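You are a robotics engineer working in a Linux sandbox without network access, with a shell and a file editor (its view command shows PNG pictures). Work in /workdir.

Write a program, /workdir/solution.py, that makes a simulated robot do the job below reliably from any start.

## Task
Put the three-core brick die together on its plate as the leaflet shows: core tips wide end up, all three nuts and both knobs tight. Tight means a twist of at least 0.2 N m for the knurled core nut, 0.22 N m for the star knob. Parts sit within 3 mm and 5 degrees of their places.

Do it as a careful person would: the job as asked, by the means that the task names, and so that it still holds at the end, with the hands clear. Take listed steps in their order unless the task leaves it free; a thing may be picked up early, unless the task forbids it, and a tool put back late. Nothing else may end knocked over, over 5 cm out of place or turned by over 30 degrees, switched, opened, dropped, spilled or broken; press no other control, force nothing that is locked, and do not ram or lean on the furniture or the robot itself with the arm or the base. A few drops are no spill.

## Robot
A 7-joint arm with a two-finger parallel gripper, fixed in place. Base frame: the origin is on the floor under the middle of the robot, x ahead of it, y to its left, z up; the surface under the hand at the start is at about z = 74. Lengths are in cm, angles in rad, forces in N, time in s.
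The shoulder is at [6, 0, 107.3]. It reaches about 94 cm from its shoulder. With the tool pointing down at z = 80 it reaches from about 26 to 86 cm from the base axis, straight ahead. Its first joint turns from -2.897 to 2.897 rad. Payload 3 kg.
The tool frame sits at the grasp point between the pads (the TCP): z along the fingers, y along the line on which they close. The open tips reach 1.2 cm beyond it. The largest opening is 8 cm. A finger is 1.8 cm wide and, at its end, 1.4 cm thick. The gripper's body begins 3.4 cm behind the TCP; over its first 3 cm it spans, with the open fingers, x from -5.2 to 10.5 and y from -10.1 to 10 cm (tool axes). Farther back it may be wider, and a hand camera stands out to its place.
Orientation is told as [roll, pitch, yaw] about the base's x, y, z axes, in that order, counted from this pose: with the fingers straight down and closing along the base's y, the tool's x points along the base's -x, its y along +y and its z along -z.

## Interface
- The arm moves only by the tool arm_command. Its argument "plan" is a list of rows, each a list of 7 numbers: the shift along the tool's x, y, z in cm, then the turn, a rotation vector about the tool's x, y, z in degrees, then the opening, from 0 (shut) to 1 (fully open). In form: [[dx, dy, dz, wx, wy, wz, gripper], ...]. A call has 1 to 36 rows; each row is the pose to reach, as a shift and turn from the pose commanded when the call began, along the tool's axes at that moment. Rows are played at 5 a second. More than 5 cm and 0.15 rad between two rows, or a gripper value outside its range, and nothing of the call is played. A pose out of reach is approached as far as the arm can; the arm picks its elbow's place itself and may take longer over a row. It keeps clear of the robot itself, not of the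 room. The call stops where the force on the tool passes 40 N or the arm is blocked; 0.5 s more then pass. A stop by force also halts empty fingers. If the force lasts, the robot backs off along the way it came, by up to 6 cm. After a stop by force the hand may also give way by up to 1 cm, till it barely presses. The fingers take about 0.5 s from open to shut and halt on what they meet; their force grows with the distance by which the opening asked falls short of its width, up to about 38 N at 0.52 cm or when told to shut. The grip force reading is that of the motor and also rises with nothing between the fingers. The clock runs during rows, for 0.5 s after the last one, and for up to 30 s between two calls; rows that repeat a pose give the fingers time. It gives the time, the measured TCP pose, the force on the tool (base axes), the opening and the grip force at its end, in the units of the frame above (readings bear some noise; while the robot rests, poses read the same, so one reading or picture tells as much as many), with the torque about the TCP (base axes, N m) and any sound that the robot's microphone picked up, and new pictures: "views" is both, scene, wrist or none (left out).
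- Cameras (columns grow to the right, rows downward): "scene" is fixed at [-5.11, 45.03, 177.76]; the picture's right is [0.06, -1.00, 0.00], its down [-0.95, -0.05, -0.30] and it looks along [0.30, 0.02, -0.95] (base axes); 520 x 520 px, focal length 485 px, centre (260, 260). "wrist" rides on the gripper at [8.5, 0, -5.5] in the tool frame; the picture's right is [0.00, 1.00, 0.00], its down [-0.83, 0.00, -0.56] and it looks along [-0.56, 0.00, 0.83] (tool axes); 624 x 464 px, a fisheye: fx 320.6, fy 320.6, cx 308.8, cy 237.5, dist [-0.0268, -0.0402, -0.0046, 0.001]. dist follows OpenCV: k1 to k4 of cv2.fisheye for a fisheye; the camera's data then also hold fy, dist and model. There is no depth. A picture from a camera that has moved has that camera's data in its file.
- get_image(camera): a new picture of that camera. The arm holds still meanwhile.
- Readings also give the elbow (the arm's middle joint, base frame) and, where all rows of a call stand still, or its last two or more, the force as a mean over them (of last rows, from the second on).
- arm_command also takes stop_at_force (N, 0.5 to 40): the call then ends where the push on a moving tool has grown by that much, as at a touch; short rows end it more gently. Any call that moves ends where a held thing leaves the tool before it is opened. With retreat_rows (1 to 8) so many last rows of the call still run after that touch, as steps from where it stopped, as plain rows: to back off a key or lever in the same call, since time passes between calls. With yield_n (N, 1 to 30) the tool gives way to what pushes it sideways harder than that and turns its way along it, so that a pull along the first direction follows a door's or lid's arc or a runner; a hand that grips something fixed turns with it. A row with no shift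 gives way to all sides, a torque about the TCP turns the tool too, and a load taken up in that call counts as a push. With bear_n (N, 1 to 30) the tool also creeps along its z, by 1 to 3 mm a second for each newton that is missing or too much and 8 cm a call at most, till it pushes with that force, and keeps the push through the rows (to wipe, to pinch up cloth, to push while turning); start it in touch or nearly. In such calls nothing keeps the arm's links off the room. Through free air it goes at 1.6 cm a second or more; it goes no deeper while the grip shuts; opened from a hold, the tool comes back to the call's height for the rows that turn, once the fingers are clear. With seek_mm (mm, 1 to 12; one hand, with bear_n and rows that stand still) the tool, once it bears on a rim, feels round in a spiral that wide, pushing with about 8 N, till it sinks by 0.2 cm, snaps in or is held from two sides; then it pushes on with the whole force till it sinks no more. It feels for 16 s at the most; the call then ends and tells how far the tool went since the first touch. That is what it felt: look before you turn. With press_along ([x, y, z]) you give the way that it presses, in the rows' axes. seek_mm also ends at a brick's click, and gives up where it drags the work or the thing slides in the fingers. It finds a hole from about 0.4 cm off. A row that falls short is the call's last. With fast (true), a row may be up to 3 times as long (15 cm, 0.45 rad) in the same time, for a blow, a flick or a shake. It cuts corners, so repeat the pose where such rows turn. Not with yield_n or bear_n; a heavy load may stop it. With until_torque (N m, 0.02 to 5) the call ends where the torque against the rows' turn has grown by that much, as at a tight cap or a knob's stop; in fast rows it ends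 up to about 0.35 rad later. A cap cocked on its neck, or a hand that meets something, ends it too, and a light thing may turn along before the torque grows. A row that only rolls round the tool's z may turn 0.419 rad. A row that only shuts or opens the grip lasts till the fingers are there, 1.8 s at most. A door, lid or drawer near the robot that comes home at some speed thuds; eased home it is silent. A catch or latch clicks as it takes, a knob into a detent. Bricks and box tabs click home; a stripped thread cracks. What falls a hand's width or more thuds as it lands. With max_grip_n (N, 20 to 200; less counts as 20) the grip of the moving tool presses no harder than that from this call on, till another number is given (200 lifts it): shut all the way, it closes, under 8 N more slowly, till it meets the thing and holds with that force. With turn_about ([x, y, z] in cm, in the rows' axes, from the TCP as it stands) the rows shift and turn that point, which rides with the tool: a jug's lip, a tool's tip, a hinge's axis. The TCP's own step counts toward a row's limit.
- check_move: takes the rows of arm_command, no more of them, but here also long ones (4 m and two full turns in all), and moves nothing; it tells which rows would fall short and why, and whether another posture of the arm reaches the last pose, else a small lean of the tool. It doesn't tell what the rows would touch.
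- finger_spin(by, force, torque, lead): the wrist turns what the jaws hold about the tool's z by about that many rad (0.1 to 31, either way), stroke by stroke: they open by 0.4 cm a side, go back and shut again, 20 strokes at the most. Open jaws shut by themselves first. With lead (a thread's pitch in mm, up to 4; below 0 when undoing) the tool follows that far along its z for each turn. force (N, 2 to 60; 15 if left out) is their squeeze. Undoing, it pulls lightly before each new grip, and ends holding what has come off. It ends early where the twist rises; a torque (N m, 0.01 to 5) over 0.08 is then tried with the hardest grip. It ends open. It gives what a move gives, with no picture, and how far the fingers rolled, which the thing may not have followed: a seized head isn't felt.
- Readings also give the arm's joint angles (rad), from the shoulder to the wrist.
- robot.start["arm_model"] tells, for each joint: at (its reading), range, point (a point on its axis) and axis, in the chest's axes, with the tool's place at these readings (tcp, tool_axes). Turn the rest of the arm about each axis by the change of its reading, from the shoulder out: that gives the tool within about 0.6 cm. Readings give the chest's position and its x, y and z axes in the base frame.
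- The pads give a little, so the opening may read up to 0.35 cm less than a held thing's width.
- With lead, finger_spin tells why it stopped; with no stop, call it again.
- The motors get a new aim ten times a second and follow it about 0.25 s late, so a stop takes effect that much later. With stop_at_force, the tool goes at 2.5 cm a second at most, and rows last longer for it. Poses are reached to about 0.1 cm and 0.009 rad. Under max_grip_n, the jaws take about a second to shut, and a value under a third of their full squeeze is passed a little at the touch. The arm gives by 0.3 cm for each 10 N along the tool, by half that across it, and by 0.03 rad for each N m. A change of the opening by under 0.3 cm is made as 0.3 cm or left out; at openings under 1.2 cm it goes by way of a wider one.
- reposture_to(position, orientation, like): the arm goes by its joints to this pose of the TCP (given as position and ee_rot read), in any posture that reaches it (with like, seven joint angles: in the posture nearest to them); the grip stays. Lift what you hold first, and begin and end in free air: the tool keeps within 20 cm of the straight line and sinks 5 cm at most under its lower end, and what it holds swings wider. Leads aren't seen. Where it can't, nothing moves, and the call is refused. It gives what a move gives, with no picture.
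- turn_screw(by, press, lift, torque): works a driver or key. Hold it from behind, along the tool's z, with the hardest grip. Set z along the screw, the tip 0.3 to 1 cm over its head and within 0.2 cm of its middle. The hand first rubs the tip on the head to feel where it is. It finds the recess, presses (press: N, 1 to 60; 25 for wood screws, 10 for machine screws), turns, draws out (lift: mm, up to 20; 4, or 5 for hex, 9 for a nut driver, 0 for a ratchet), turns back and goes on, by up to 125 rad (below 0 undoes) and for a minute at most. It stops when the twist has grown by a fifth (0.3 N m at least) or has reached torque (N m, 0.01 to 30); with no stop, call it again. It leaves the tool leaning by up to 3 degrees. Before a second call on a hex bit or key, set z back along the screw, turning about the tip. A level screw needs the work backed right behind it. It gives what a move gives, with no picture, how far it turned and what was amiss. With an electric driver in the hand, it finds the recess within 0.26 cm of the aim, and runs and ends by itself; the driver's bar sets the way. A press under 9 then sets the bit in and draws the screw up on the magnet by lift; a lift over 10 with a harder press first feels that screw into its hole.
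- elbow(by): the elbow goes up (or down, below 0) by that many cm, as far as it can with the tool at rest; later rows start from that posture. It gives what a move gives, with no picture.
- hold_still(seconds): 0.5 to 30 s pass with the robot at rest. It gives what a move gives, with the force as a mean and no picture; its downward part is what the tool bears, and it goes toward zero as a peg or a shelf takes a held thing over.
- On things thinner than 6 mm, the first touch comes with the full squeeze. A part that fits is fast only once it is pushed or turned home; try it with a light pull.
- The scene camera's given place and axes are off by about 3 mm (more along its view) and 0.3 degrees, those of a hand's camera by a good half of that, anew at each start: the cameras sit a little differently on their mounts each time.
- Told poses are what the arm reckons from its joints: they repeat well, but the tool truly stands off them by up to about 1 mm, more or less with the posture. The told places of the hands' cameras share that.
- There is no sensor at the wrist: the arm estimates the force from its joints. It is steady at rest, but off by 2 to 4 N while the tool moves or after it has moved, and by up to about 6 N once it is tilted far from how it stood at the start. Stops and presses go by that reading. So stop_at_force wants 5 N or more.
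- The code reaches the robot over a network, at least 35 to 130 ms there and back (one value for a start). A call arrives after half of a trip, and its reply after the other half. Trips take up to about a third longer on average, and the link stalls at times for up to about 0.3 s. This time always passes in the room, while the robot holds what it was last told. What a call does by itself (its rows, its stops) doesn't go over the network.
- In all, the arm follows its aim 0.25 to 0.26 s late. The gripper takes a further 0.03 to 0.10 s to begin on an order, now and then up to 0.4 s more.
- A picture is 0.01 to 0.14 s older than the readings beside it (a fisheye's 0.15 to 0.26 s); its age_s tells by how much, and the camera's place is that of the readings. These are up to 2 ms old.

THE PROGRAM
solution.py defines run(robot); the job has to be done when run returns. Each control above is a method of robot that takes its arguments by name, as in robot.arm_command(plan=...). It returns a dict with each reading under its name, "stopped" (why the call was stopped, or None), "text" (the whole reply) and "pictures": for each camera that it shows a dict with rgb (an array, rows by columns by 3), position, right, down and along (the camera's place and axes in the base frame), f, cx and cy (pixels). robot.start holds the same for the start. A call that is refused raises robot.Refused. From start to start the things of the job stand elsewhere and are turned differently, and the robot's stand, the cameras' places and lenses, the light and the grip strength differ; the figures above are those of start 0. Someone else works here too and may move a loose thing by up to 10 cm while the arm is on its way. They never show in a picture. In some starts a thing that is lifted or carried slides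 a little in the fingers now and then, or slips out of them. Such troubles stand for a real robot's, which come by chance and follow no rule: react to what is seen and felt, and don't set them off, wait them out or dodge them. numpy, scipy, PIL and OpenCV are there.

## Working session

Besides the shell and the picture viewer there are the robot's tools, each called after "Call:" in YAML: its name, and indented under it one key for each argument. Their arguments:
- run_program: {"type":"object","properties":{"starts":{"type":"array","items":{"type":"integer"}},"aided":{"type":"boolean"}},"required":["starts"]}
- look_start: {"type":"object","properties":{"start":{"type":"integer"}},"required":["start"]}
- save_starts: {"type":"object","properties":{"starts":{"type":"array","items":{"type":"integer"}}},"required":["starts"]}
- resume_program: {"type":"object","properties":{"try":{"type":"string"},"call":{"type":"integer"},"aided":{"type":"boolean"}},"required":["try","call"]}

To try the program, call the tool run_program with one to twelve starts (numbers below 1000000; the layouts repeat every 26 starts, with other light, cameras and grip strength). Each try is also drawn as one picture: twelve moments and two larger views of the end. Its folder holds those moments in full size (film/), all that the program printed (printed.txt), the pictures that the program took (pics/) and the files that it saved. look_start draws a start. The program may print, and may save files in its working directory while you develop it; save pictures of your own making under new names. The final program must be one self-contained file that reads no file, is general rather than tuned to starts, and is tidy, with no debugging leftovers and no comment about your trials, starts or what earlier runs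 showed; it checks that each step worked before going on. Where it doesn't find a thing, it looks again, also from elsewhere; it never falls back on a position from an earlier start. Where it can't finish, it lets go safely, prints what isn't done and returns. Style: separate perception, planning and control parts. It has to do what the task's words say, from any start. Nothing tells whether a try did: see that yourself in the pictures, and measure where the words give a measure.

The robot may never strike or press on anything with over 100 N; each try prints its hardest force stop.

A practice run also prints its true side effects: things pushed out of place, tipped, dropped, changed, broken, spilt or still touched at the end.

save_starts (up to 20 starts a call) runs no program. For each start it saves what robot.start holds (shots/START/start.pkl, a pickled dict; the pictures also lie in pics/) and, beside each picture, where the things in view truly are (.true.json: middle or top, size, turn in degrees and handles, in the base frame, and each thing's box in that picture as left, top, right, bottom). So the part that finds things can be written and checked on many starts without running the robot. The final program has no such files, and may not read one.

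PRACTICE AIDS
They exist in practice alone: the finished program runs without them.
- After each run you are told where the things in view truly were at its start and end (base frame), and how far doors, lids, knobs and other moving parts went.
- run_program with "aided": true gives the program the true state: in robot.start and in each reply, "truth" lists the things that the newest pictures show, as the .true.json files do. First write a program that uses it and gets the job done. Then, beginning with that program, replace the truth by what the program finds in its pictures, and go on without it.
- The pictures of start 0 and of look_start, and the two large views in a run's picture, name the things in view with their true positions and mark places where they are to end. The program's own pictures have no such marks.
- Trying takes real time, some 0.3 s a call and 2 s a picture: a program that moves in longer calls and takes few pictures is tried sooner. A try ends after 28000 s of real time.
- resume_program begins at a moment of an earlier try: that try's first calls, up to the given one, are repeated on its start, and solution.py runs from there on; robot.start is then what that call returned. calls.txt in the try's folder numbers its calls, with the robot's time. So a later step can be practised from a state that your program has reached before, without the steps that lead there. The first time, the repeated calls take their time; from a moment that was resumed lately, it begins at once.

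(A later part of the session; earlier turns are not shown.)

Call:
run_program:
  starts: [5,0,3,6,7,13,14,15,17,18,20,24]
  aided: true

```text
start 5: the program ran to its end; ended at 321 s after 124 calls; force stops 1, the hardest at 40 N; side effects: none; picture: runs/043_start5/film.png
truly, at the start (base frame, cm): core bridge middle [25.8, 46.4, 77.1], turned -46.0 degrees; core sleeve middle [54.3, 54.2, 74.9], turned -26.0 degrees; core tip middle [54.1, 36.9, 75.1], turned -59.0 degrees; core sleeve middle [59.9, 28.4, 74.9], turned 59.0 degrees; core tip middle [54.6, 24.1, 75.1], turned -79.0 degrees; core sleeve middle [62.4, 31.9, 74.9], turned 149.0 degrees; core tip middle [60.3, 44.6, 75.1], turned -54.0 degrees; short liner middle [18.8, 67.8, 75.5], turned 134.0 degrees; short liner middle [28.2, 82.9, 75.5], turned 133.0 degrees; short liner middle [40.6, 70.6, 75.5], turned 135.0 degrees; short liner middle [21.1, 77.2, 75.5], turned -62.0 degrees; long liner middle [8.9, 61.5, 75.5], turned -162.0 degrees; clamp bar middle [17.4, 39.2, 74.5], turned 140.0 degrees; long liner middle [6.5, 73.8, 75.5], turned -130.0 degrees; clamp bar middle [24.2, 40.5, 74.5], turned -44.0 degrees; knurled core nut middle [47.0, 30.3, 74.6], turned -137.0 degrees
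truly, at the end (base frame, cm): core bridge middle [37.9, 52.1, 78.0], turned -45.0 degrees; core sleeve middle [54.3, 54.2, 74.9], turned -26.0 degrees; core tip middle [54.1, 36.9, 75.1], turned -59.0 degrees; core sleeve middle [59.9, 28.4, 74.9], turned 59.0 degrees; core tip middle [54.6, 24.1, 75.1], turned -79.0 degrees; core sleeve middle [62.4, 31.9, 74.9], turned 149.0 degrees; core tip middle [60.3, 44.6, 75.1], turned -54.0 degrees; short liner middle [18.8, 67.8, 75.5], turned 134.0 degrees; short liner middle [28.2, 82.9, 75.5], turned 133.0 degrees; short liner middle [40.6, 70.6, 75.5], turned 135.0 degrees; short liner middle [21.1, 77.2, 75.5], turned -62.0 degrees; long liner middle [28.3, 61.7, 77.7], turned -135.0 degrees; clamp bar middle [42.9, 57.0, 79.7], turned 135.0 degrees; long liner middle [47.5, 42.5, 77.7], turned -135.0 degrees; clamp bar middle [33.1, 47.2, 79.7], turned -45.0 degrees; knurled core nut middle [47.0, 30.3, 74.6], turned -137.0 degrees
  take 171.8 [ -5.47 -23.7    0.52] 0 0 [([-5.4, -23.6, 0.5], 5, 0), ([-1.5, -17.9, 0.5], 1, 0)]
PILE 0 190.7 [([0.5, -15.3, 0.9], 1, 90), ([-1.5, -17.9, 0.5], 1, 0)]
   slipped at 190.7 [26.59 40.03 81.57] plate frame [  0.48 -16.55   7.57]
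  push 205.4 [  0.5  -17.21   2.45] [  0.48 -15.21   2.95] 6.0 thing [  0.48 -15.31   0.9 ] [([0.5, -15.3, 0.9], 1, 90), ([-1.5, -17.9, 0.5], 1, 0)]
  push 226.2 [ 14.91 -17.88   1.66] [ 11.41 -17.91   1.66] 0.0 thing [ -1.54 -18.03   0.51] [([0.5, -13.6, 0.5], 0, 180), ([-1.5, -17.9, 0.5], 1, 0)]
  take 244.6 [ -4.42 -17.99   0.52] 0 0 [([0.5, -13.6, 0.5], 0, 180), ([-4.4, -18.0, 0.5], 0, 0)]
mounted 267.8 [([0.5, -13.6, 0.5], 0, 180), ([0.0, -6.9, 5.7], 0, 0)]
  push 274.2 [  0.54 -11.35   1.66] [  0.58 -17.85   1.66] 6.0 thing [  0.56 -13.65   0.51] [([0.5, -13.6, 0.5], 0, 180), ([0.0, -6.9, 5.7], 0, 0)]
  take 293.3 [  0.49 -19.55   0.51] 0 0 [([0.4, -19.5, 0.5], 0, 180), ([0.0, -6.9, 5.7], 0, 0)]
mounted 319.2 [([0.0, 7.0, 5.7], 0, 180), ([0.0, -6.9, 5.7], 0, 0)]
The die is assembled.

start 0: the program ran to its end; ended at 342 s after 126 calls; force stops 0; side effects: none; picture: runs/043_start0/film.png
truly, at the start (base frame, cm): core bridge middle [29.5, 43.1, 77.1], turned -46.0 degrees; core sleeve middle [59.0, 27.5, 74.9], turned 134.0 degrees; core tip middle [56.0, 37.8, 75.1], turned 156.0 degrees; core sleeve middle [58.6, 54.0, 74.9], turned 96.0 degrees; core tip middle [52.7, 26.4, 75.1], turned -63.0 degrees; core sleeve middle [70.3, 37.6, 74.9], turned -25.0 degrees; core tip middle [62.2, 44.3, 75.1], turned 128.0 degrees; short liner middle [14.1, 64.2, 75.5], turned -34.0 degrees; short liner middle [21.1, 71.0, 75.5], turned -37.0 degrees; short liner middle [22.7, 82.2, 75.5], turned -112.0 degrees; short liner middle [42.9, 65.6, 75.5], turned -31.0 degrees; long liner middle [6.6, 60.8, 75.5], turned -56.0 degrees; clamp bar middle [20.3, 36.1, 74.5], turned -46.0 degrees; long liner middle [-1.2, 59.2, 75.5], turned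 145.0 degrees; clamp bar middle [23.5, 41.1, 74.5], turned -36.0 degrees; knurled core nut middle [40.8, 27.3, 74.6], turned 109.0 degrees
truly, at the end (base frame, cm): core bridge middle [37.9, 52.1, 78.0], turned -45.0 degrees; core tip middle [56.0, 37.8, 75.1], turned 156.0 degrees; core sleeve middle [58.6, 54.0, 74.9], turned 96.0 degrees; core tip middle [52.7, 26.4, 75.1], turned -63.0 degrees; core sleeve middle [70.3, 37.6, 74.9], turned -25.0 degrees; core tip middle [62.2, 44.3, 75.1], turned 128.0 degrees; short liner middle [14.1, 64.2, 75.5], turned -34.0 degrees; short liner middle [21.1, 71.0, 75.5], turned -37.0 degrees; short liner middle [22.7, 82.2, 75.5], turned -112.0 degrees; short liner middle [42.9, 65.6, 75.5], turned -31.0 degrees; long liner middle [47.6, 42.6, 77.7], turned -135.0 degrees; clamp bar middle [42.9, 57.0, 79.7], turned -45.0 degrees; long liner middle [28.4, 61.8, 77.7], turned 45.0 degrees; clamp bar middle [33.1, 47.2, 79.7], turned -45.0 degrees; knurled core nut middle [40.8, 27.3, 74.6], turned 109.0 degrees; knurled core nut middle [58.5, 18.3, 74.6], turned 180.0 degrees
  take 171.8 [ -2.48 -18.05   0.52] 0 0 [([-1.2, -23.9, 0.5], 179, 0), ([-2.5, -18.1, 0.5], 9, 0)]
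PILE 1 188.9 [([-1.2, -23.9, 0.5], 179, 0), ([-1.9, -21.7, 0.5], 179, 0)]
   slipped at 188.9 [21.23 38.16 80.5 ] plate frame [ -1.98 -21.75   6.49]
  push 205.6 [-17.57 -23.47   1.65] [ -7.07 -23.67   1.65] 0.0 thing [ -1.13 -23.79   0.51] [([-1.2, -23.9, 0.5], 179, 0), ([-1.9, -21.7, 0.5], 179, 0)]
  push 243.2 [ 15.03 -22.01   1.49] [ -3.46 -21.66   1.49] 3.2 thing [ -1.96 -21.69   0.51] [([8.7, -24.0, 0.5], 179, 0), ([-1.9, -21.7, 0.5], 179, 0)]
Trying again at the clamp bar: the fingers did not get down to the clamp bar.
  push 263.1 [ 14.52 -22.05   1.65] [  4.02 -21.86   1.65] 0.0 thing [ -1.93 -21.75   0.51] [([8.7, -24.0, 0.5], 179, 0), ([-1.9, -21.7, 0.5], 179, 0)]
  take 286.1 [-11.81 -21.46   0.51] 0 0 [([8.7, -24.0, 0.5], 179, 0), ([-11.8, -21.5, 0.5], 179, 0)]
mounted 308.9 [([8.7, -24.0, 0.5], 179, 0), ([0.0, -7.0, 5.7], 0, 0)]
  take 313.4 [  8.72 -23.96   0.52] 0 0 [([8.7, -24.0, 0.5], 179, 0), ([0.0, -7.0, 5.7], 0, 0)]
mounted 340.0 [([0.0, 6.9, 5.7], 0, 0), ([0.0, -7.0, 5.7], 0, 0)]
The die is assembled.

start 3: the program ran to its end; ended at 356 s after 132 calls; force stops 0; side effects: none; picture: runs/043_start3/film.png
truly, at the start (base frame, cm): core bridge middle [33.4, 45.2, 77.1], turned -47.0 degrees; core sleeve middle [67.6, 52.8, 74.9], turned 3.0 degrees; core tip middle [56.2, 19.1, 75.1], turned 140.0 degrees; core sleeve middle [40.2, 21.3, 74.9], turned 139.0 degrees; core tip middle [57.3, 36.0, 75.1], turned 33.0 degrees; core sleeve middle [63.0, 45.2, 74.9], turned -92.0 degrees; core tip middle [76.8, 50.5, 75.1], turned 153.0 degrees; short liner middle [15.2, 72.4, 75.5], turned -47.0 degrees; short liner middle [20.6, 74.0, 75.5], turned -47.0 degrees; short liner middle [21.0, 80.5, 75.5], turned -49.0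 degrees; short liner middle [26.1, 85.5, 75.5], turned 150.0 degrees; long liner middle [9.2, 61.3, 75.5], turned -62.0 degrees; clamp bar middle [9.2, 52.5, 74.5], turned -45.0 degrees; long liner middle [12.0, 69.4, 75.5], turned -44.0 degrees; clamp bar middle [27.2, 44.1, 74.5], turned -40.0 degrees; knurled core nut middle [39.1, 27.9, 74.6], turned 102.0 degrees
truly, at the end (base frame, cm): core bridge middle [41.5, 55.7, 78.0], turned -45.0 degrees; core sleeve middle [67.6, 52.8, 74.9], turned 3.0 degrees; core tip middle [56.2, 19.1, 75.1], turned 140.0 degrees; core sleeve middle [40.2, 21.3, 74.9], turned 139.0 degrees; core tip middle [57.3, 36.0, 75.1], turned 33.0 degrees; core sleeve middle [63.0, 45.2, 74.9], turned -92.0 degrees; core tip middle [76.8, 50.5, 75.1], turned 153.0 degrees; short liner middle [15.2, 72.4, 75.5], turned -47.0 degrees; short liner middle [20.6, 74.0, 75.5], turned -47.0 degrees; short liner middle [21.0, 80.5, 75.5], turned -49.0 degrees; short liner middle [26.1, 85.5, 75.5], turned 150.0 degrees; long liner middle [31.9, 65.2, 77.7], turned -135.0 degrees; clamp bar middle [46.4, 60.6, 79.7], turned -45.0 degrees; long liner middle [51.1, 46.0, 77.7], turned -135.0 degrees; clamp bar middle [36.7, 50.8, 79.7], turned -45.0 degrees; knurled core nut middle [39.1, 27.9, 74.6], turned 102.0 degrees
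  take 174.0 [ -1.89 -18.32   0.51] 0 0 [([-20.5, -25.1, 0.5], 0, 0), ([-1.9, -18.3, 0.5], 5, 0)]
PILE 0 194.3 [([-20.5, -25.1, 0.5], 0, 0), ([-20.2, -22.7, 0.9], 0, 90)]
   slipped at 194.3 [10.4  53.26 80.61] plate frame [-20.24 -23.75   6.63]
  push 209.2 [-20.23 -24.49   2.47] [-20.22 -22.49   2.97] 6.0 thing [-20.22 -22.59   0.92] [([-20.5, -25.1, 0.5], 0, 0), ([-20.2, -22.7, 0.9], 0, 90)]
  push 226.1 [ -4.68 -25.07   1.52] [ -8.18 -25.08   1.52] 0.0 thing [-20.58 -25.12   0.53] [([-20.5, -25.1, 0.5], 0, 0), ([-20.2, -20.5, 0.5], 0, 180)]
  push 241.8 [-37.24 -21.19   1.52] [-18.74 -21.21   1.52] 3.2 thing [-20.24 -21.21   0.52] [([-23.5, -25.1, 0.5], 0, 0), ([-20.2, -20.5, 0.5], 0, 180)]
  push 267.7 [ -7.65 -25.11   1.52] [-22.15 -25.15   1.52] 0.0 thing [-23.55 -25.15   0.53] [([-23.4, -25.2, 0.5], 0, 0), ([-20.1, -20.6, 0.5], 0, 180)]
  take 290.1 [-20.19 -20.57   0.52] 0 0 [([-37.5, -25.3, 0.5], 0, 0), ([-20.1, -20.6, 0.5], 0, 180)]
mounted 316.3 [([-37.5, -25.3, 0.5], 0, 0), ([0.1, -6.8, 5.7], 0, 180)]
  take 322.9 [-37.51 -25.27   0.53] 0 0 [([-37.5, -25.3, 0.5], 0, 0), ([0.1, -6.8, 5.7], 0, 180)]
mounted 354.6 [([-0.0, 6.9, 5.7], 0, 0), ([0.1, -6.8, 5.7], 0, 180)]
The die is assembled.

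start 6: the program ran to its end; ended at 379 s after 138 calls; force stops 1, the hardest at 40 N; side effects: none; picture: runs/043_start6/film.png
truly, at the start (base frame, cm): core bridge middle [29.6, 34.8, 77.1], turned -50.0 degrees; core sleeve middle [56.5, 14.4, 74.9], turned -151.0 degrees; core tip middle [53.0, 17.7, 75.1], turned -59.0 degrees; core sleeve middle [80.7, 19.8, 74.9], turned 50.0 degrees; core tip middle [50.7, 25.5, 75.1], turned -42.0 degrees; core sleeve middle [41.3, 18.8, 74.9], turned -72.0 degrees; core tip middle [65.9, 35.8, 75.1], turned -151.0 degrees; short liner middle [21.7, 83.1, 75.5], turned -161.0 degrees; short liner middle [18.0, 62.5, 75.5], turned 119.0 degrees; short liner middle [20.3, 69.1, 75.5], turned -42.0 degrees; short liner middle [26.9, 72.9, 75.5], turned -26.0 degrees; long liner middle [7.6, 52.3, 75.5], turned -39.0 degrees; clamp bar middle [12.9, 37.7, 74.5], turned -50.0 degrees; long liner middle [8.3, 58.6, 75.5], turned -51.0 degrees; clamp bar middle [25.5, 32.5, 74.5], turned -45.0 degrees; knurled core nut middle [59.4, 4.8, 74.6], turned -54.0 degrees
truly, at the end (base frame, cm): core bridge middle [38.0, 45.1, 78.0], turned -45.0 degrees; core sleeve middle [56.5, 14.4, 74.9], turned -151.0 degrees; core tip middle [53.0, 17.7, 75.1], turned -59.0 degrees; core sleeve middle [80.7, 19.8, 74.9], turned 50.0 degrees; core tip middle [50.7, 25.5, 75.1], turned -42.0 degrees; core sleeve middle [41.3, 18.8, 74.9], turned -72.0 degrees; core tip middle [65.9, 35.8, 75.1], turned -151.0 degrees; short liner middle [21.7, 83.1, 75.5], turned -161.0 degrees; short liner middle [18.0, 62.5, 75.5], turned 119.0 degrees; short liner middle [20.3, 69.1, 75.5], turned -42.0 degrees; short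 liner middle [26.9, 72.9, 75.5], turned -26.0 degrees; long liner middle [47.6, 35.4, 77.7], turned -135.0 degrees; clamp bar middle [42.9, 49.9, 79.7], turned -45.0 degrees; long liner middle [28.3, 54.7, 77.7], turned -135.0 degrees; clamp bar middle [33.1, 40.2, 79.7], turned -45.0 degrees; knurled core nut middle [59.4, 4.8, 74.6], turned -54.0 degrees
  take 201.1 [-12.37 -22.96   0.52] 0 0 [([-12.4, -23.0, 0.5], 175, 0), ([0.1, -17.7, 0.5], 0, 0)]
PILE 2 221.1 [([0.7, -15.4, 0.9], 0, 90), ([0.1, -17.7, 0.5], 0, 0)]
   slipped at 221.1 [26.78 32.86 81.49] plate frame [  0.75 -16.54   7.51]
  push 235.2 [  0.7  -17.28   2.47] [  0.7  -15.28   2.97] 6.0 thing [  0.7  -15.38   0.91] [([0.7, -15.4, 0.9], 0, 90), ([0.1, -17.7, 0.5], 0, 0)]
  push 251.1 [ 16.56 -17.64   1.52] [ 10.06 -17.63   1.52] 0.0 thing [  0.11 -17.63   0.53] [([0.7, -13.7, 0.5], 0, 180), ([0.1, -17.7, 0.5], 0, 0)]
  push 275.6 [ 10.72 -17.58   1.68] [ -3.78 -17.58   1.67] 0.0 thing [ -5.73 -17.57   0.53] [([0.7, -13.7, 0.5], 0, 180), ([-5.8, -17.7, 0.5], 0, 0)]
  take 301.5 [-19.63 -17.53   0.51] 0 0 [([0.7, -13.7, 0.5], 0, 180), ([-19.8, -17.6, 0.5], 0, 0)]
mounted 325.6 [([0.7, -13.7, 0.5], 0, 180), ([-0.0, -6.9, 5.7], 0, 0)]
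  push 332.2 [  0.79 -11.35   1.68] [  0.76 -17.85   1.68] 6.0 thing [  0.78 -13.65   0.5 ] [([0.7, -13.7, 0.5], 0, 180), ([-0.0, -6.9, 5.7], 0, 0)]
  take 351.5 [  0.69 -19.5    0.5 ] 0 0 [([0.7, -19.5, 0.5], 0, 180), ([-0.0, -6.9, 5.7], 0, 0)]
mounted 376.9 [([-0.0, 6.9, 5.7], 0, 180), ([-0.0, -6.9, 5.7], 0, 0)]
The die is assembled.

start 7: the program ran to its end; ended at 353 s after 132 calls; force stops 0; side effects: none; picture: runs/043_start7/film.png
truly, at the start (base frame, cm): core bridge middle [29.9, 40.5, 77.1], turned -45.0 degrees; core sleeve middle [60.3, 38.6, 74.9], turned -103.0 degrees; core tip middle [54.8, 23.6, 75.1], turned 98.0 degrees; core sleeve middle [66.1, 25.9, 74.9], turned -59.0 degrees; core tip middle [68.0, 35.7, 75.1], turned -73.0 degrees; core sleeve middle [59.5, 53.0, 74.9], turned -125.0 degrees; core tip middle [75.5, 41.8, 75.1], turned -22.0 degrees; short liner middle [27.2, 64.7, 75.5], turned -142.0 degrees; short liner middle [18.4, 77.8, 75.5], turned -139.0 degrees; short liner middle [41.0, 68.8, 75.5], turned 158.0 degrees; short liner middle [26.8, 77.0, 75.5], turned -131.0 degrees; long liner middle [3.2, 59.4, 75.5], turned 158.0 degrees; clamp bar middle [24.5, 30.4, 74.5], turned -45.0 degrees; long liner middle [12.0, 60.4, 75.5], turned -41.0 degrees; clamp bar middle [26.6, 36.3, 74.5], turned -39.0 degrees; knurled core nut middle [46.7, 16.9, 74.6], turned 159.0 degrees
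truly, at the end (base frame, cm): core bridge middle [41.5, 48.6, 78.0], turned -45.0 degrees; core sleeve middle [60.3, 38.6, 74.9], turned -103.0 degrees; core tip middle [54.8, 23.6, 75.1], turned 98.0 degrees; core sleeve middle [66.1, 25.9, 74.9], turned -59.0 degrees; core tip middle [68.0, 35.7, 75.1], turned -73.0 degrees; core sleeve middle [59.5, 53.0, 74.9], turned -125.0 degrees; core tip middle [75.5, 41.8, 75.1], turned -22.0 degrees; short liner middle [27.2, 64.7, 75.5], turned -142.0 degrees; short liner middle [18.4, 77.8, 75.5], turned -139.0 degrees; short liner middle [41.0, 68.8, 75.5], turned 158.0 degrees; short liner middle [26.8, 77.0, 75.5], turned -131.0 degrees; long liner middle [31.9, 58.2, 77.7], turned 45.0 degrees; clamp bar middle [46.4, 53.5, 79.7], turned -45.0 degrees; long liner middle [51.1, 39.0, 77.7], turned -135.0 degrees; clamp bar middle [36.6, 43.7, 79.7], turned -45.0 degrees; knurled core nut middle [46.7, 16.9, 74.6], turned 159.0 degrees
  take 176.5 [ -1.85 -19.21   0.53] 0 0 [([0.8, -24.9, 0.5], 0, 0), ([-1.9, -19.2, 0.5], 6, 0)]
PILE 3 194.4 [([0.7, -24.8, 0.5], 179, 0), ([1.0, -22.5, 0.9], 179, 90)]
   slipped at 194.4 [25.56 31.12 82.41] plate frame [  1.04 -23.6    8.43]
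  push 209.9 [  0.94 -24.42   2.47] [  0.96 -22.42   2.97] 6.0 thing [  0.96 -22.52   0.9 ] [([0.7, -24.8, 0.5], 179, 0), ([1.0, -22.5, 0.9], 179, 90)]
  push 227.3 [ 16.61 -24.95   1.51] [  2.11 -24.84   1.52] 0.0 thing [  0.71 -24.83   0.52] [([0.7, -24.8, 0.5], 179, 0), ([1.0, -20.7, 0.5], 179, 180)]
  push 252.8 [-30.33 -24.62   1.52] [-11.83 -24.77   1.52] 3.2 thing [-13.33 -24.76   0.53] [([-13.3, -24.7, 0.5], 0, 0), ([1.0, -20.7, 0.5], 179, 180)]
  push 277.6 [-14.93 -20.98   1.52] [-11.43 -21.01   1.52] 0.0 thing [  0.97 -21.14   0.52] [([-13.3, -24.7, 0.5], 0, 0), ([1.0, -20.7, 0.5], 179, 180)]
  take 292.5 [  3.96 -20.72   0.52] 0 0 [([-13.3, -24.7, 0.5], 0, 0), ([4.0, -20.7, 0.5], 0, 180)]
mounted 317.9 [([-13.3, -24.7, 0.5], 0, 0), ([-0.0, -6.9, 5.7], 0, 180)]
  take 322.7 [-13.32 -24.7    0.54] 0 0 [([-13.3, -24.7, 0.5], 0, 0), ([-0.0, -6.9, 5.7], 0, 180)]
mounted 351.2 [([-0.0, 7.0, 5.7], 0, 0), ([-0.0, -6.9, 5.7], 0, 180)]
The die is assembled.

start 13: the program ran to its end; ended at 342 s after 133 calls; force stops 1, the hardest at 40 N; side effects: none; picture: runs/043_start13/film.png
truly, at the start (base frame, cm): core bridge middle [25.5, 38.5, 77.1], turned -44.0 degrees; core sleeve middle [67.8, 26.4, 74.9], turned 3.0 degrees; core tip middle [39.2, 24.2, 75.1], turned -25.0 degrees; core sleeve middle [45.2, 22.1, 74.9], turned 21.0 degrees; core tip middle [54.1, 41.1, 75.1], turned -70.0 degrees; core sleeve middle [63.8, 19.1, 74.9], turned 14.0 degrees; core tip middle [49.4, 30.3, 75.1], turned 58.0 degrees; short liner middle [6.4, 68.0, 75.5], turned -36.0 degrees; short liner middle [17.3, 79.9, 75.5], turned -15.0 degrees; short liner middle [11.5, 74.8, 75.5], turned -38.0 degrees; short liner middle [46.6, 55.8,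 75.5], turned 112.0 degrees; long liner middle [-0.6, 57.3, 75.5], turned -44.0 degrees; clamp bar middle [3.2, 46.4, 74.5], turned 130.0 degrees; long liner middle [-0.4, 68.4, 75.5], turned -44.0 degrees; clamp bar middle [19.6, 38.5, 74.5], turned -45.0 degrees; knurled core nut middle [40.8, 11.1, 74.6], turned 101.0 degrees
truly, at the end (base frame, cm): core bridge middle [31.0, 52.1, 78.0], turned -45.0 degrees; core tip middle [39.2, 24.2, 75.1], turned -25.0 degrees; core sleeve middle [45.2, 22.1, 74.9], turned 21.0 degrees; core tip middle [54.1, 41.1, 75.1], turned -70.0 degrees; short liner middle [6.4, 68.0, 75.5], turned -36.0 degrees; short liner middle [17.3, 79.9, 75.5], turned -15.0 degrees; short liner middle [11.5, 74.8, 75.5], turned -38.0 degrees; short liner middle [46.6, 55.8, 75.5], turned 112.0 degrees; long liner middle [21.3, 61.8, 77.7], turned -135.0 degrees; clamp bar middle [35.9, 57.0, 79.7], turned 135.0 degrees; long liner middle [40.5, 42.5, 77.7], turned -135.0 degrees; clamp bar middle [26.1, 47.2, 79.7], turned -45.0 degrees; knurled core nut middle [40.8, 11.1, 74.6], turned 101.0 degrees; knurled core nut middle [55.7, 48.1, 74.6], turned 43.0 degrees; star knob middle [35.8, 15.4, 74.8], turned -42.0 degrees; die plate middle [30.9, 52.1, 77.6], turned -45.0 degrees
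  take 171.7 [-15.51 -23.68   0.52] 0 0 [([-15.5, -23.7, 0.5], 175, 0), ([1.6, -17.6, 0.5], 0, 0)]
PILE 0 192.1 [([1.4, -14.9, 0.9], 0, 90), ([1.6, -17.6, 0.5], 0, 0)]
   slipped at 192.1 [20.51 39.69 81.68] plate frame [  1.44 -16.14   7.68]
  push 206.0 [  1.47 -16.75   2.45] [  1.45 -14.75   2.95] 6.0 thing [  1.46 -14.85   0.91] [([1.4, -14.9, 0.9], 0, 90), ([1.6, -17.6, 0.5], 0, 0)]
  push 226.6 [  1.46 -15.91   2.36] [  1.45 -13.91   3.36] 6.0 thing [  1.45 -14.01   0.91] [([1.3, -14.1, 0.9], 0, 90), ([1.6, -17.6, 0.5], 0, 0)]
  push 247.5 [  1.69 -15.35   1.66] [  1.71 -18.85   1.66] 6.0 thing [  1.7  -17.65   0.51] [([1.4, -12.6, 0.5], 0, 180), ([1.6, -17.6, 0.5], 0, 0)]
  take 265.3 [  1.68 -20.53   0.51] 0 0 [([1.4, -12.6, 0.5], 0, 180), ([1.6, -20.5, 0.5], 0, 0)]
mounted 289.0 [([1.4, -12.6, 0.5], 0, 180), ([0.1, -6.9, 5.7], 0, 0)]
  push 295.3 [  1.45 -10.38   1.66] [  1.47 -16.88   1.66] 6.0 thing [  1.45 -12.68   0.48] [([1.4, -12.6, 0.5], 0, 180), ([0.1, -6.9, 5.7], 0, 0)]
  take 314.7 [  1.37 -18.48   0.48] 0 0 [([1.4, -18.5, 0.5], 0, 180), ([0.1, -6.9, 5.7], 0, 0)]
mounted 339.8 [([0.0, 7.0, 5.7], 0, 180), ([0.1, -6.9, 5.7], 0, 0)]
The die is assembled.

start 14: the program ran to its end; ended at 338 s after 130 calls; force stops 0; side effects: none; picture: runs/043_start14/film.png
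truly, at the start (base frame, cm): core bridge middle [46.6, 19.2, 77.1], turned -88.0 degrees; core sleeve middle [58.5, -12.5, 74.9], turned 68.0 degrees; core tip middle [59.8, -0.5, 75.1], turned -100.0 degrees; core sleeve middle [35.8, -11.5, 74.9], turned 99.0 degrees; core tip middle [67.5, -3.7, 75.1], turned -58.0 degrees; core sleeve middle [40.5, -21.0, 74.9], turned 22.0 degrees; core tip middle [74.3, -8.7, 75.1], turned -36.0 degrees; short liner middle [57.9, 60.7, 75.5], turned -174.0 degrees; short liner middle [74.1, 50.2, 75.5], turned 45.0 degrees; short liner middle [64.9, 47.6, 75.5], turned -95.0 degrees; short liner middle [55.6, 43.9, 75.5], turned 28.0 degrees; long liner middle [44.2, 46.3, 75.5], turned -107.0 degrees; clamp bar middle [35.8, 15.8, 74.5], turned -83.0 degrees; long liner middle [35.5, 55.1, 75.5], turned -90.0 degrees; clamp bar middle [41.7, 18.8, 74.5], turned -89.0 degrees; knurled core nut middle [36.7, -16.6, 74.6], turned -20.0 degrees
truly, at the end (base frame, cm): core bridge middle [58.7, 20.0, 78.0], turned -90.0 degrees; core sleeve middle [58.5, -12.5, 74.9], turned 68.0 degrees; core tip middle [59.8, -0.5, 75.1], turned -100.0 degrees; core tip middle [67.5, -3.7, 75.1], turned -58.0 degrees; core sleeve middle [40.5, -21.0, 74.9], turned 22.0 degrees; core tip middle [74.3, -8.7, 75.1], turned -36.0 degrees; short liner middle [57.9, 60.7, 75.5], turned -174.0 degrees; short liner middle [74.1, 50.2, 75.5], turned 45.0 degrees; short liner middle [64.9, 47.6, 75.5], turned -95.0 degrees; short liner middle [55.6, 43.9, 75.5], turned 28.0 degrees; long liner middle [58.7, 33.6, 77.7], turned 180.0 degrees; clamp bar middle [51.8, 20.0, 79.7], turned -90.0 degrees; long liner middle [58.8, 6.4, 77.7], turned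 -180.0 degrees; clamp bar middle [65.6, 20.0, 79.7], turned -90.0 degrees; knurled core nut middle [53.9, -13.2, 74.6], turned -54.0 degrees; knurled core nut middle [69.4, -19.8, 74.6], turned -29.0 degrees
  take 165.0 [  4.16 -22.88   0.51] 0 0 [([4.2, -22.8, 0.5], 7, 0), ([1.2, -16.9, 0.5], 1, 0)]
PILE 2 184.3 [([1.3, -14.7, 0.9], 1, 90), ([1.2, -16.9, 0.5], 1, 0)]
   slipped at 184.3 [42.95 18.8  81.43] plate frame [  1.2  -15.68   7.44]
  push 198.3 [  1.31 -16.62   2.46] [  1.28 -14.62   2.96] 6.0 thing [  1.28 -14.72   0.9 ] [([1.3, -14.7, 0.9], 1, 90), ([1.2, -16.9, 0.5], 1, 0)]
  push 232.2 [-15.2  -13.36   1.51] [ -8.7  -13.2    1.51] 0.0 thing [  1.25 -12.95   0.5 ] [([1.3, -12.9, 0.5], 1, 180), ([1.2, -16.9, 0.5], 1, 0)]
  take 264.9 [  7.17 -12.82   0.54] 0 0 [([7.2, -12.7, 0.5], 1, 180), ([1.2, -16.9, 0.5], 1, 0)]
mounted 287.0 [([0.0, -6.8, 5.7], 0, 180), ([1.2, -16.9, 0.5], 1, 0)]
  push 293.2 [  1.2  -14.72   1.67] [  1.24 -18.22   1.67] 6.0 thing [  1.22 -17.02   0.55] [([0.0, -6.8, 5.7], 0, 180), ([1.2, -16.9, 0.5], 1, 0)]
  take 310.6 [  1.23 -19.93   0.55] 0 0 [([0.0, -6.8, 5.7], 0, 180), ([1.2, -19.9, 0.5], 1, 0)]
mounted 336.5 [([0.0, -6.8, 5.7], 0, 180), ([0.1, 7.0, 5.7], 0, 0)]
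The die is assembled.

start 15: the program ran to its end; ended at 362 s after 129 calls; force stops 0; side effects: none; picture: runs/043_start15/film.png
truly, at the start (base frame, cm): core bridge middle [29.5, 36.4, 77.1], turned -44.0 degrees; core sleeve middle [67.3, 26.5, 74.9], turned 1.0 degrees; core tip middle [57.9, 34.3, 75.1], turned -20.0 degrees; core sleeve middle [63.1, 40.5, 74.9], turned 45.0 degrees; core tip middle [62.6, 19.8, 75.1], turned -40.0 degrees; core sleeve middle [52.2, 7.7, 74.9], turned -66.0 degrees; core tip middle [70.3, 21.4, 75.1], turned 63.0 degrees; short liner middle [3.0, 48.2, 75.5], turned -62.0 degrees; short liner middle [19.5, 62.0, 75.5], turned -28.0 degrees; short liner middle [49.3, 52.1, 75.5], turned -59.0 degrees; short liner middle [27.1, 70.0, 75.5], turned -170.0 degrees; long liner middle [4.8, 55.0, 75.5], turned -49.0 degrees; clamp bar middle [19.5, 32.0, 74.5], turned -50.0 degrees; long liner middle [9.9, 55.8, 75.5], turned -45.0 degrees; clamp bar middle [29.7, 30.3, 74.5], turned -46.0 degrees; knurled core nut middle [34.2, 17.9, 74.6], turned -38.0 degrees
truly, at the end (base frame, cm): core bridge middle [37.9, 45.0, 78.0], turned -45.0 degrees; core sleeve middle [67.3, 26.5, 74.9], turned 1.0 degrees; core tip middle [57.9, 34.3, 75.1], turned -20.0 degrees; core sleeve middle [63.1, 40.5, 74.9], turned 45.0 degrees; core tip middle [62.6, 19.8, 75.1], turned -40.0 degrees; core sleeve middle [52.2, 7.7, 74.9], turned -66.0 degrees; core tip middle [70.3, 21.4, 75.1], turned 63.0 degrees; short liner middle [3.0, 48.2, 75.5], turned -62.0 degrees; short liner middle [19.5, 62.0, 75.5], turned -28.0 degrees; short liner middle [49.3, 52.1, 75.5], turned -59.0 degrees; short liner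 middle [27.1, 70.0, 75.5], turned -170.0 degrees; long liner middle [28.3, 54.7, 77.7], turned -135.0 degrees; clamp bar middle [33.0, 40.2, 79.7], turned -45.0 degrees; long liner middle [47.6, 35.4, 77.7], turned -135.0 degrees; clamp bar middle [26.7, 37.1, 74.5], turned -60.0 degrees; knurled core nut middle [34.2, 17.9, 74.6], turned -38.0 degrees
  take 172.8 [  4.55 -16.32   0.53] 0 0 [([-3.8, -22.2, 0.5], 175, 0), ([4.6, -16.2, 0.5], 179, 0)]
PILE 3 192.1 [([-3.8, -22.2, 0.5], 175, 0), ([-2.6, -20.0, 0.9], 175, 90)]
   slipped at 192.1 [21.04 32.03 82.44] plate frame [ -2.72 -21.12   8.44]
  push 206.9 [ -2.72 -21.97   2.45] [ -2.54 -19.98   2.95] 6.0 thing [ -2.55 -20.08   0.91] [([-3.8, -22.2, 0.5], 175, 0), ([-2.6, -20.0, 0.9], 175, 90)]
  push 224.5 [ 12.01 -23.76   1.5 ] [  1.56 -22.79   1.5 ] 0.0 thing [ -3.82 -22.3    0.55] [([-3.8, -22.2, 0.5], 175, 0), ([-2.4, -18.0, 0.5], 175, 180)]
  take 246.1 [-13.7  -21.47   0.54] 0 1 [([-13.7, -21.4, 0.5], 175, 0), ([-2.4, -18.0, 0.5], 175, 180)]
  push 279.5 [-36.15 -11.07   1.51] [-17.78 -13.3    1.51] 3.2 thing [-19.27 -13.12   0.51] [([-19.2, -13.0, 0.5], 173, 0), ([-2.4, -13.5, 0.5], 165, 180)]
  take 304.2 [-19.29 -13.11   0.51] 0 0 [([-19.2, -13.0, 0.5], 173, 0), ([-2.3, -13.5, 0.5], 165, 180)]
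mounted 329.4 [([-0.0, -6.9, 5.7], 0, 0), ([-2.3, -13.5, 0.5], 165, 180)]
Stopped: no clamp bar was found that can be gripped. Not mounted: clamp bar, core sleeve, core sleeve, core sleeve, core tip, core tip, core tip, core nut, core nut, core nut, short liner, short liner, short liner, short liner, star knob, star knob.

start 17: the program ran to its end; ended at 482 s after 173 calls; force stops 1, the hardest at 40 N; side effects: none; picture: runs/043_start17/film.png
truly, at the start (base frame, cm): core bridge middle [22.6, 41.7, 77.1], turned -49.0 degrees; core sleeve middle [60.1, 19.0, 74.9], turned -157.0 degrees; core tip middle [33.4, 25.4, 75.1], turned -25.0 degrees; core sleeve middle [70.2, 43.7, 74.9], turned 5.0 degrees; core tip middle [50.9, 32.4, 75.1], turned -51.0 degrees; core sleeve middle [35.6, 20.8, 74.9], turned 34.0 degrees; core tip middle [60.6, 41.4, 75.1], turned 115.0 degrees; short liner middle [24.4, 82.2, 75.5], turned -31.0 degrees; short liner middle [6.9, 61.0, 75.5], turned 79.0 degrees; short liner middle [44.8, 58.6, 75.5], turned 126.0 degrees; short liner middle [18.4, 70.0, 75.5], turned -32.0 degrees; long liner middle [-3.7, 55.5, 75.5], turned 124.0 degrees; clamp bar middle [39.4, 10.4, 74.5], turned -44.0 degrees; long liner middle [3.7, 73.9, 75.5], turned -139.0 degrees; clamp bar middle [16.5, 37.6, 74.5], turned -46.0 degrees; knurled core nut middle [51.9, 10.2, 74.6], turned 12.0 degrees
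truly, at the end (base frame, cm): core bridge middle [34.4, 48.5, 78.0], turned -45.0 degrees; core sleeve middle [60.1, 19.0, 74.9], turned -157.0 degrees; core tip middle [33.4, 25.4, 75.1], turned -25.0 degrees; core sleeve middle [70.2, 43.7, 74.9], turned 5.0 degrees; core tip middle [50.9, 32.4, 75.1], turned -51.0 degrees; core sleeve middle [35.6, 20.8, 74.9], turned 34.0 degrees; core tip middle [60.6, 41.4, 75.1], turned 115.0 degrees; short liner middle [24.4, 82.2, 75.5], turned -31.0 degrees; short liner middle [6.9, 61.0, 75.5], turned 79.0 degrees; short liner middle [44.8, 58.6, 75.5], turned 126.0 degrees; short liner middle [18.4, 70.0, 75.5], turned -32.0 degrees; long liner middle [44.0, 39.0, 77.7], turned 45.0 degrees; clamp bar middle [29.5, 43.7, 79.7], turned -45.0 degrees; long liner middle [24.9, 58.2, 77.7], turned -135.0 degrees; clamp bar middle [39.3, 53.5, 79.7], turned -45.0 degrees; knurled core nut middle [51.9, 10.2, 74.6], turned 12.0 degrees
  take 174.2 [ -4.95 -20.41   0.52] 0 0 [([30.5, -23.5, 0.5], 1, 0), ([-4.9, -20.4, 0.5], 179, 0)]
PILE 0 198.6 [([30.5, -23.5, 0.5], 1, 0), ([31.2, -20.9, 0.9], 1, 90)]
   slipped at 198.6 [40.95 10.91 80.6 ] plate frame [ 31.26 -22.04   6.62]
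  push 216.4 [ 31.21 -19.02   2.22] [ 31.25 -21.02   3.22] 6.0 thing [ 31.25 -20.92   0.92] [([30.5, -23.5, 0.5], 1, 0), ([31.2, -20.9, 0.9], 1, 90)]
  push 243.1 [ 31.23 -19.67   2.22] [ 31.27 -21.67   3.22] 6.0 thing [ 31.27 -21.57   0.92] [([30.5, -23.5, 0.5], 1, 0), ([31.3, -21.6, 0.9], 1, 90)]
  take 271.3 [ 31.29 -22.95   0.52] 0 0 [([30.5, -24.1, 0.5], 2, 0), ([31.3, -22.6, 1.0], 2, 59)]
Trying again at the clamp bar: the fingers did not get down to the clamp bar.
  take 288.6 [ 30.51 -23.51   0.53] 0 0 [([30.5, -24.1, 0.5], 2, 0), ([31.3, -22.6, 1.0], 2, 59)]
Trying again at the clamp bar: the clamp bar is not between the fingers.
  take 317.0 [ 30.53 -24.05   0.52] 0 0 [([30.5, -24.1, 0.5], 2, 0), ([31.3, -22.6, 1.0], 2, 59)]
Trying again at the clamp bar: the fingers did not get down to the clamp bar.
  push 342.4 [ 47.5  -23.63   1.52] [ 29.   -24.11   1.52] 3.2 thing [ 30.5  -24.07   0.52] [([30.5, -24.1, 0.5], 2, 0), ([31.3, -22.6, 0.9], 2, 90)]
  push 378.8 [ 13.61 -25.02   2.47] [ 13.53 -23.02   2.97] 6.0 thing [ 13.54 -23.12   0.92] [([30.5, -24.1, 0.5], 2, 0), ([13.6, -23.1, 0.9], 2, 90)]
  take 403.6 [ 30.52 -24.07   0.52] 0 0 [([30.5, -24.1, 0.5], 2, 0), ([13.5, -21.3, 0.5], 2, 180)]
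mounted 432.6 [([-0.0, -6.9, 5.7], 0, 0), ([13.5, -21.3, 0.5], 2, 180)]
  push 438.4 [ 30.13 -20.61   1.52] [ 26.63 -20.75   1.52] 0.0 thing [ 14.24 -21.23   0.52] [([-0.0, -6.9, 5.7], 0, 0), ([13.5, -21.3, 0.5], 2, 180)]
  take 453.5 [ 11.28 -21.38   0.53] 0 0 [([-0.0, -6.9, 5.7], 0, 0), ([11.3, -21.4, 0.5], 2, 180)]
mounted 480.2 [([-0.0, -6.9, 5.7], 0, 0), ([-0.0, 6.9, 5.7], 0, 180)]
The die is assembled.

start 18: the program ran to its end; ended at 210 s after 77 calls; force stops 0; side effects: none; picture: runs/043_start18/film.png
truly, at the start (base frame, cm): core bridge middle [45.5, 16.6, 77.1], turned -95.0 degrees; core sleeve middle [81.7, -18.4, 74.9], turned -5.0 degrees; core tip middle [46.8, -14.8, 75.1], turned -65.0 degrees; core sleeve middle [62.8, -33.2, 74.9], turned -116.0 degrees; core tip middle [60.7, -7.5, 75.1], turned -88.0 degrees; core sleeve middle [57.6, -30.8, 74.9], turned 4.0 degrees; core tip middle [55.1, -8.4, 75.1], turned -116.0 degrees; short liner middle [52.2, 40.7, 75.5], turned -92.0 degrees; short liner middle [56.1, 45.8, 75.5], turned -89.0 degrees; short liner middle [59.9, 40.8, 75.5], turned -87.0 degrees; short liner middle [72.4, 41.8, 75.5], turned -13.0 degrees; long liner middle [37.4, 44.6, 75.5], turned -94.0 degrees; clamp bar middle [34.2, 14.8, 74.5], turned -91.0 degrees; long liner middle [44.6, 42.0, 75.5], turned -107.0 degrees; clamp bar middle [41.0, 15.0, 74.5], turned -90.0 degrees; knurled core nut middle [45.5, -8.6, 74.6], turned -28.0 degrees
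truly, at the end (base frame, cm): core bridge middle [58.7, 15.0, 78.0], turned -90.0 degrees; core sleeve middle [81.7, -18.4, 74.9], turned -5.0 degrees; core tip middle [46.8, -14.8, 75.1], turned -65.0 degrees; core sleeve middle [62.8, -33.2, 74.9], turned -116.0 degrees; core tip middle [60.7, -7.5, 75.1], turned -88.0 degrees; core sleeve middle [57.6, -30.8, 74.9], turned 4.0 degrees; core tip middle [55.1, -8.4, 75.1], turned -116.0 degrees; short liner middle [52.2, 40.7, 75.5], turned -92.0 degrees; short liner middle [56.1, 45.8, 75.5], turned -89.0 degrees; short liner middle [59.9, 40.8, 75.5], turned -87.0 degrees; short liner middle [72.4, 41.8, 75.5], turned -13.0 degrees; long liner middle [58.7, 1.4, 77.7], turned 180.0 degrees; clamp bar middle [34.0, 22.2, 74.5], turned -91.0 degrees; long liner middle [58.7, 28.6, 77.7], turned 180.0 degrees; clamp bar middle [41.0, 15.0, 74.5], turned -90.0 degrees; knurled core nut middle [45.5, -8.6, 74.6], turned -28.0 degrees
Trying again at the long liner: the part slipped out of the fingers.
   slipped at 147.5 [37.4  44.61 80.18] plate frame [-29.5  -21.4    6.18]
  take 202.5 [  0.32 -24.48   0.52] 0 0 [([0.3, -24.5, 0.5], 179, 0), ([0.1, -17.7, 0.5], 0, 0)]
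Stopped: the clamp bar is not between the fingers. Not mounted: clamp bar, clamp bar, core sleeve, core sleeve, core sleeve, core tip, core tip, core tip, core nut, core nut, core nut, short liner, short liner, short liner, short liner, star knob, star knob.

start 20: the program ran to its end; ended at 193 s after 70 calls; force stops 0; side effects: none; picture: runs/043_start20/film.png
truly, at the start (base frame, cm): core bridge middle [55.0, 49.0, 77.1], turned -44.0 degrees; core sleeve middle [79.1, 38.8, 74.9], turned -170.0 degrees; core tip middle [47.5, 18.0, 75.1], turned -162.0 degrees; core sleeve middle [42.8, 21.9, 74.9], turned -32.0 degrees; core tip middle [53.6, 15.4, 75.1], turned -115.0 degrees; core sleeve middle [31.1, 33.9, 74.9], turned 140.0 degrees; core tip middle [52.3, 23.8, 75.1], turned -67.0 degrees; short liner middle [10.5, 59.5, 75.5], turned -39.0 degrees; short liner middle [14.0, 62.9, 75.5], turned -46.0 degrees; short liner middle [17.2, 70.2, 75.5], turned -43.0 degrees; short liner middle [21.4, 74.5, 75.5], turned 115.0 degrees; long liner middle [1.9, 54.4, 75.5], turned 131.0 degrees; clamp bar middle [22.1, 29.1, 74.5], turned -45.0 degrees; long liner middle [10.3, 52.9, 75.5], turned -50.0 degrees; clamp bar middle [27.5, 30.2, 74.5], turned -41.0 degrees; knurled core nut middle [71.2, 9.6, 74.6], turned 154.0 degrees
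truly, at the end (base frame, cm): core bridge middle [38.0, 45.1, 78.0], turned -45.0 degrees; core sleeve middle [79.1, 38.8, 74.9], turned -170.0 degrees; core tip middle [47.5, 18.0, 75.1], turned -162.0 degrees; core sleeve middle [42.8, 21.9, 74.9], turned -32.0 degrees; core tip middle [53.6, 15.4, 75.1], turned -115.0 degrees; core sleeve middle [31.1, 33.9, 74.9], turned 140.0 degrees; core tip middle [52.3, 23.8, 75.1], turned -67.0 degrees; short liner middle [10.5, 59.5, 75.5], turned -39.0 degrees; short liner middle [14.0, 62.9, 75.5], turned -46.0 degrees; short liner middle [17.2, 70.2, 75.5], turned -43.0 degrees; short liner middle [21.4, 74.5, 75.5], turned 115.0 degrees; long liner middle [47.7, 35.4, 77.7], turned 45.0 degrees; clamp bar middle [22.0, 29.2, 74.5], turned -45.0 degrees; long liner middle [28.4, 54.7, 77.7], turned -135.0 degrees; clamp bar middle [27.5, 30.2, 74.5], turned -41.0 degrees; knurled core nut middle [71.2, 9.6, 74.6], turned 154.0 degrees
  take 182.7 [  0.03 -22.48   0.52] 0 0 [([0.1, -22.4, 0.5], 0, 0), ([3.2, -17.8, 0.5], 4, 0)]
Stopped: the part slipped out of the fingers. Not mounted: clamp bar, clamp bar, core sleeve, core sleeve, core sleeve, core tip, core tip, core tip, core nut, core nut, core nut, short liner, short liner, short liner, short liner, star knob, star knob.

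start 24: the program ran to its end; ended at 538 s after 191 calls; force stops 0; side effects: none; picture: runs/043_start24/film.png
truly, at the start (base frame, cm): core bridge middle [24.8, 40.6, 77.1], turned -46.0 degrees; core sleeve middle [39.2, 16.5, 74.9], turned -106.0 degrees; core tip middle [36.1, 26.1, 75.1], turned -60.0 degrees; core sleeve middle [47.2, 55.3, 74.9], turned 28.0 degrees; core tip middle [54.8, 30.8, 75.1], turned -41.0 degrees; core sleeve middle [69.9, 38.9, 74.9], turned 77.0 degrees; core tip middle [50.6, 25.9, 75.1], turned -56.0 degrees; short liner middle [11.6, 69.1, 75.5], turned -69.0 degrees; short liner middle [28.6, 78.1, 75.5], turned 58.0 degrees; short liner middle [18.6, 81.6, 75.5], turned -109.0 degrees; short liner middle [37.8, 63.3, 75.5], turned 147.0 degrees; long liner middle [1.2, 61.1, 75.5], turned -31.0 degrees; clamp bar middle [26.1, 19.9, 74.5], turned -44.0 degrees; long liner middle [-3.4, 58.1, 75.5], turned -47.0 degrees; clamp bar middle [16.1, 39.8, 74.5], turned -46.0 degrees; knurled core nut middle [44.1, 21.9, 74.6], turned 117.0 degrees
truly, at the end (base frame, cm): core bridge middle [34.4, 48.6, 78.0], turned -45.0 degrees; core sleeve middle [39.2, 16.5, 74.9], turned -106.0 degrees; core tip middle [36.1, 26.1, 75.1], turned -60.0 degrees; core sleeve middle [47.2, 55.3, 74.9], turned 28.0 degrees; core tip middle [54.8, 30.8, 75.1], turned -41.0 degrees; core sleeve middle [69.9, 38.9, 74.9], turned 77.0 degrees; core tip middle [50.6, 25.9, 75.1], turned -56.0 degrees; short liner middle [11.6, 69.1, 75.5], turned -69.0 degrees; short liner middle [28.6, 78.1, 75.5], turned 58.0 degrees; short liner middle [18.6, 81.6, 75.5], turned -109.0 degrees; short liner middle [37.8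, 63.3, 75.5], turned 147.0 degrees; long liner middle [44.0, 38.9, 77.7], turned -135.0 degrees; clamp bar middle [29.6, 43.8, 79.7], turned -45.0 degrees; long liner middle [24.9, 58.2, 77.7], turned -135.0 degrees; clamp bar middle [39.3, 53.6, 79.7], turned -45.0 degrees; knurled core nut middle [44.1, 21.9, 74.6], turned 117.0 degrees
  take 194.8 [ -6.76 -19.15   0.53] 0 0 [([14.4, -26.2, 0.5], 1, 0), ([-6.8, -19.2, 0.5], 179, 0)]
PILE 0 216.2 [([14.4, -26.2, 0.5], 1, 0), ([15.2, -23.6, 0.9], 1, 90)]
   slipped at 216.2 [27.95 20.37 80.47] plate frame [ 15.34 -24.55   6.48]
  push 232.6 [ 15.3  -25.54   2.46] [ 15.27 -23.54   2.96] 6.0 thing [ 15.27 -23.64   0.9 ] [([14.4, -26.2, 0.5], 1, 0), ([15.2, -23.6, 0.9], 1, 90)]
  push 249.4 [ 31.15 -22.01   1.51] [ 27.65 -22.07   1.51] 0.0 thing [ 15.25 -22.26   0.51] [([14.4, -26.2, 0.5], 1, 0), ([15.3, -22.7, 0.9], 1, 90)]
  push 267.2 [ -4.72 -22.64   1.52] [ 13.78 -22.34   1.51] 3.2 thing [ 12.28 -22.37   0.51] [([14.4, -26.2, 0.5], 1, 0), ([12.2, -22.8, 0.9], 1, 90)]
  push 294.0 [ -3.59 -22.65   1.52] [  2.91 -22.55   1.51] 0.0 thing [ 12.3  -22.4    0.51] [([29.1, -27.0, 0.5], 176, 0), ([12.2, -22.8, 0.9], 1, 90)]
  push 310.7 [  2.41 -22.54   1.51] [ 16.91 -22.31   1.51] 0.0 thing [ 18.31 -22.29   0.51] [([29.1, -27.0, 0.5], 176, 0), ([18.3, -22.7, 0.9], 1, 90)]
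  push 335.7 [ 49.2  -22.65   1.51] [ 30.7  -22.69   1.51] 2.4000000000000004 thing [ 32.2  -22.68   0.91] [([29.1, -27.0, 0.5], 176, 0), ([32.2, -22.7, 0.9], 0, 90)]
  push 364.0 [ 32.25 -20.75   2.21] [ 32.26 -22.75   3.21] 6.0 thing [ 32.26 -22.65   0.91] [([29.1, -27.0, 0.5], 176, 0), ([32.2, -22.7, 0.9], 0, 90)]
  push 396.7 [ 49.25 -24.43   1.51] [ 30.75 -24.43   1.51] 3.2 thing [ 32.25 -24.43   0.52] [([29.1, -27.0, 0.5], 177, 0), ([32.3, -24.4, 0.5], 0, 0)]
Trying again at the clamp bar: the clamp bar could not be gripped upright.
  take 428.1 [ 15.22 -27.07   0.5 ] 0 1 [([15.3, -27.0, 0.5], 178, 0), ([32.3, -24.4, 0.5], 0, 0)]
  take 461.0 [  8.27 -19.84   0.52] 0 0 [([8.3, -19.8, 0.5], 6, 0), ([32.3, -24.4, 0.5], 0, 0)]
mounted 483.7 [([-0.1, -6.8, 5.7], 0, 0), ([32.3, -24.4, 0.5], 0, 0)]
  push 491.5 [ 48.18 -24.41   1.51] [ 41.68 -24.41   1.51] 0.0 thing [ 32.28 -24.41   0.52] [([-0.1, -6.8, 5.7], 0, 0), ([32.3, -24.4, 0.5], 0, 0)]
  take 507.8 [ 26.31 -24.33   0.53] 0 0 [([-0.1, -6.8, 5.7], 0, 0), ([26.3, -24.3, 0.5], 0, 0)]
mounted 536.5 [([-0.1, -6.8, 5.7], 0, 0), ([-0.1, 7.0, 5.7], 0, 0)]
The die is assembled.
```

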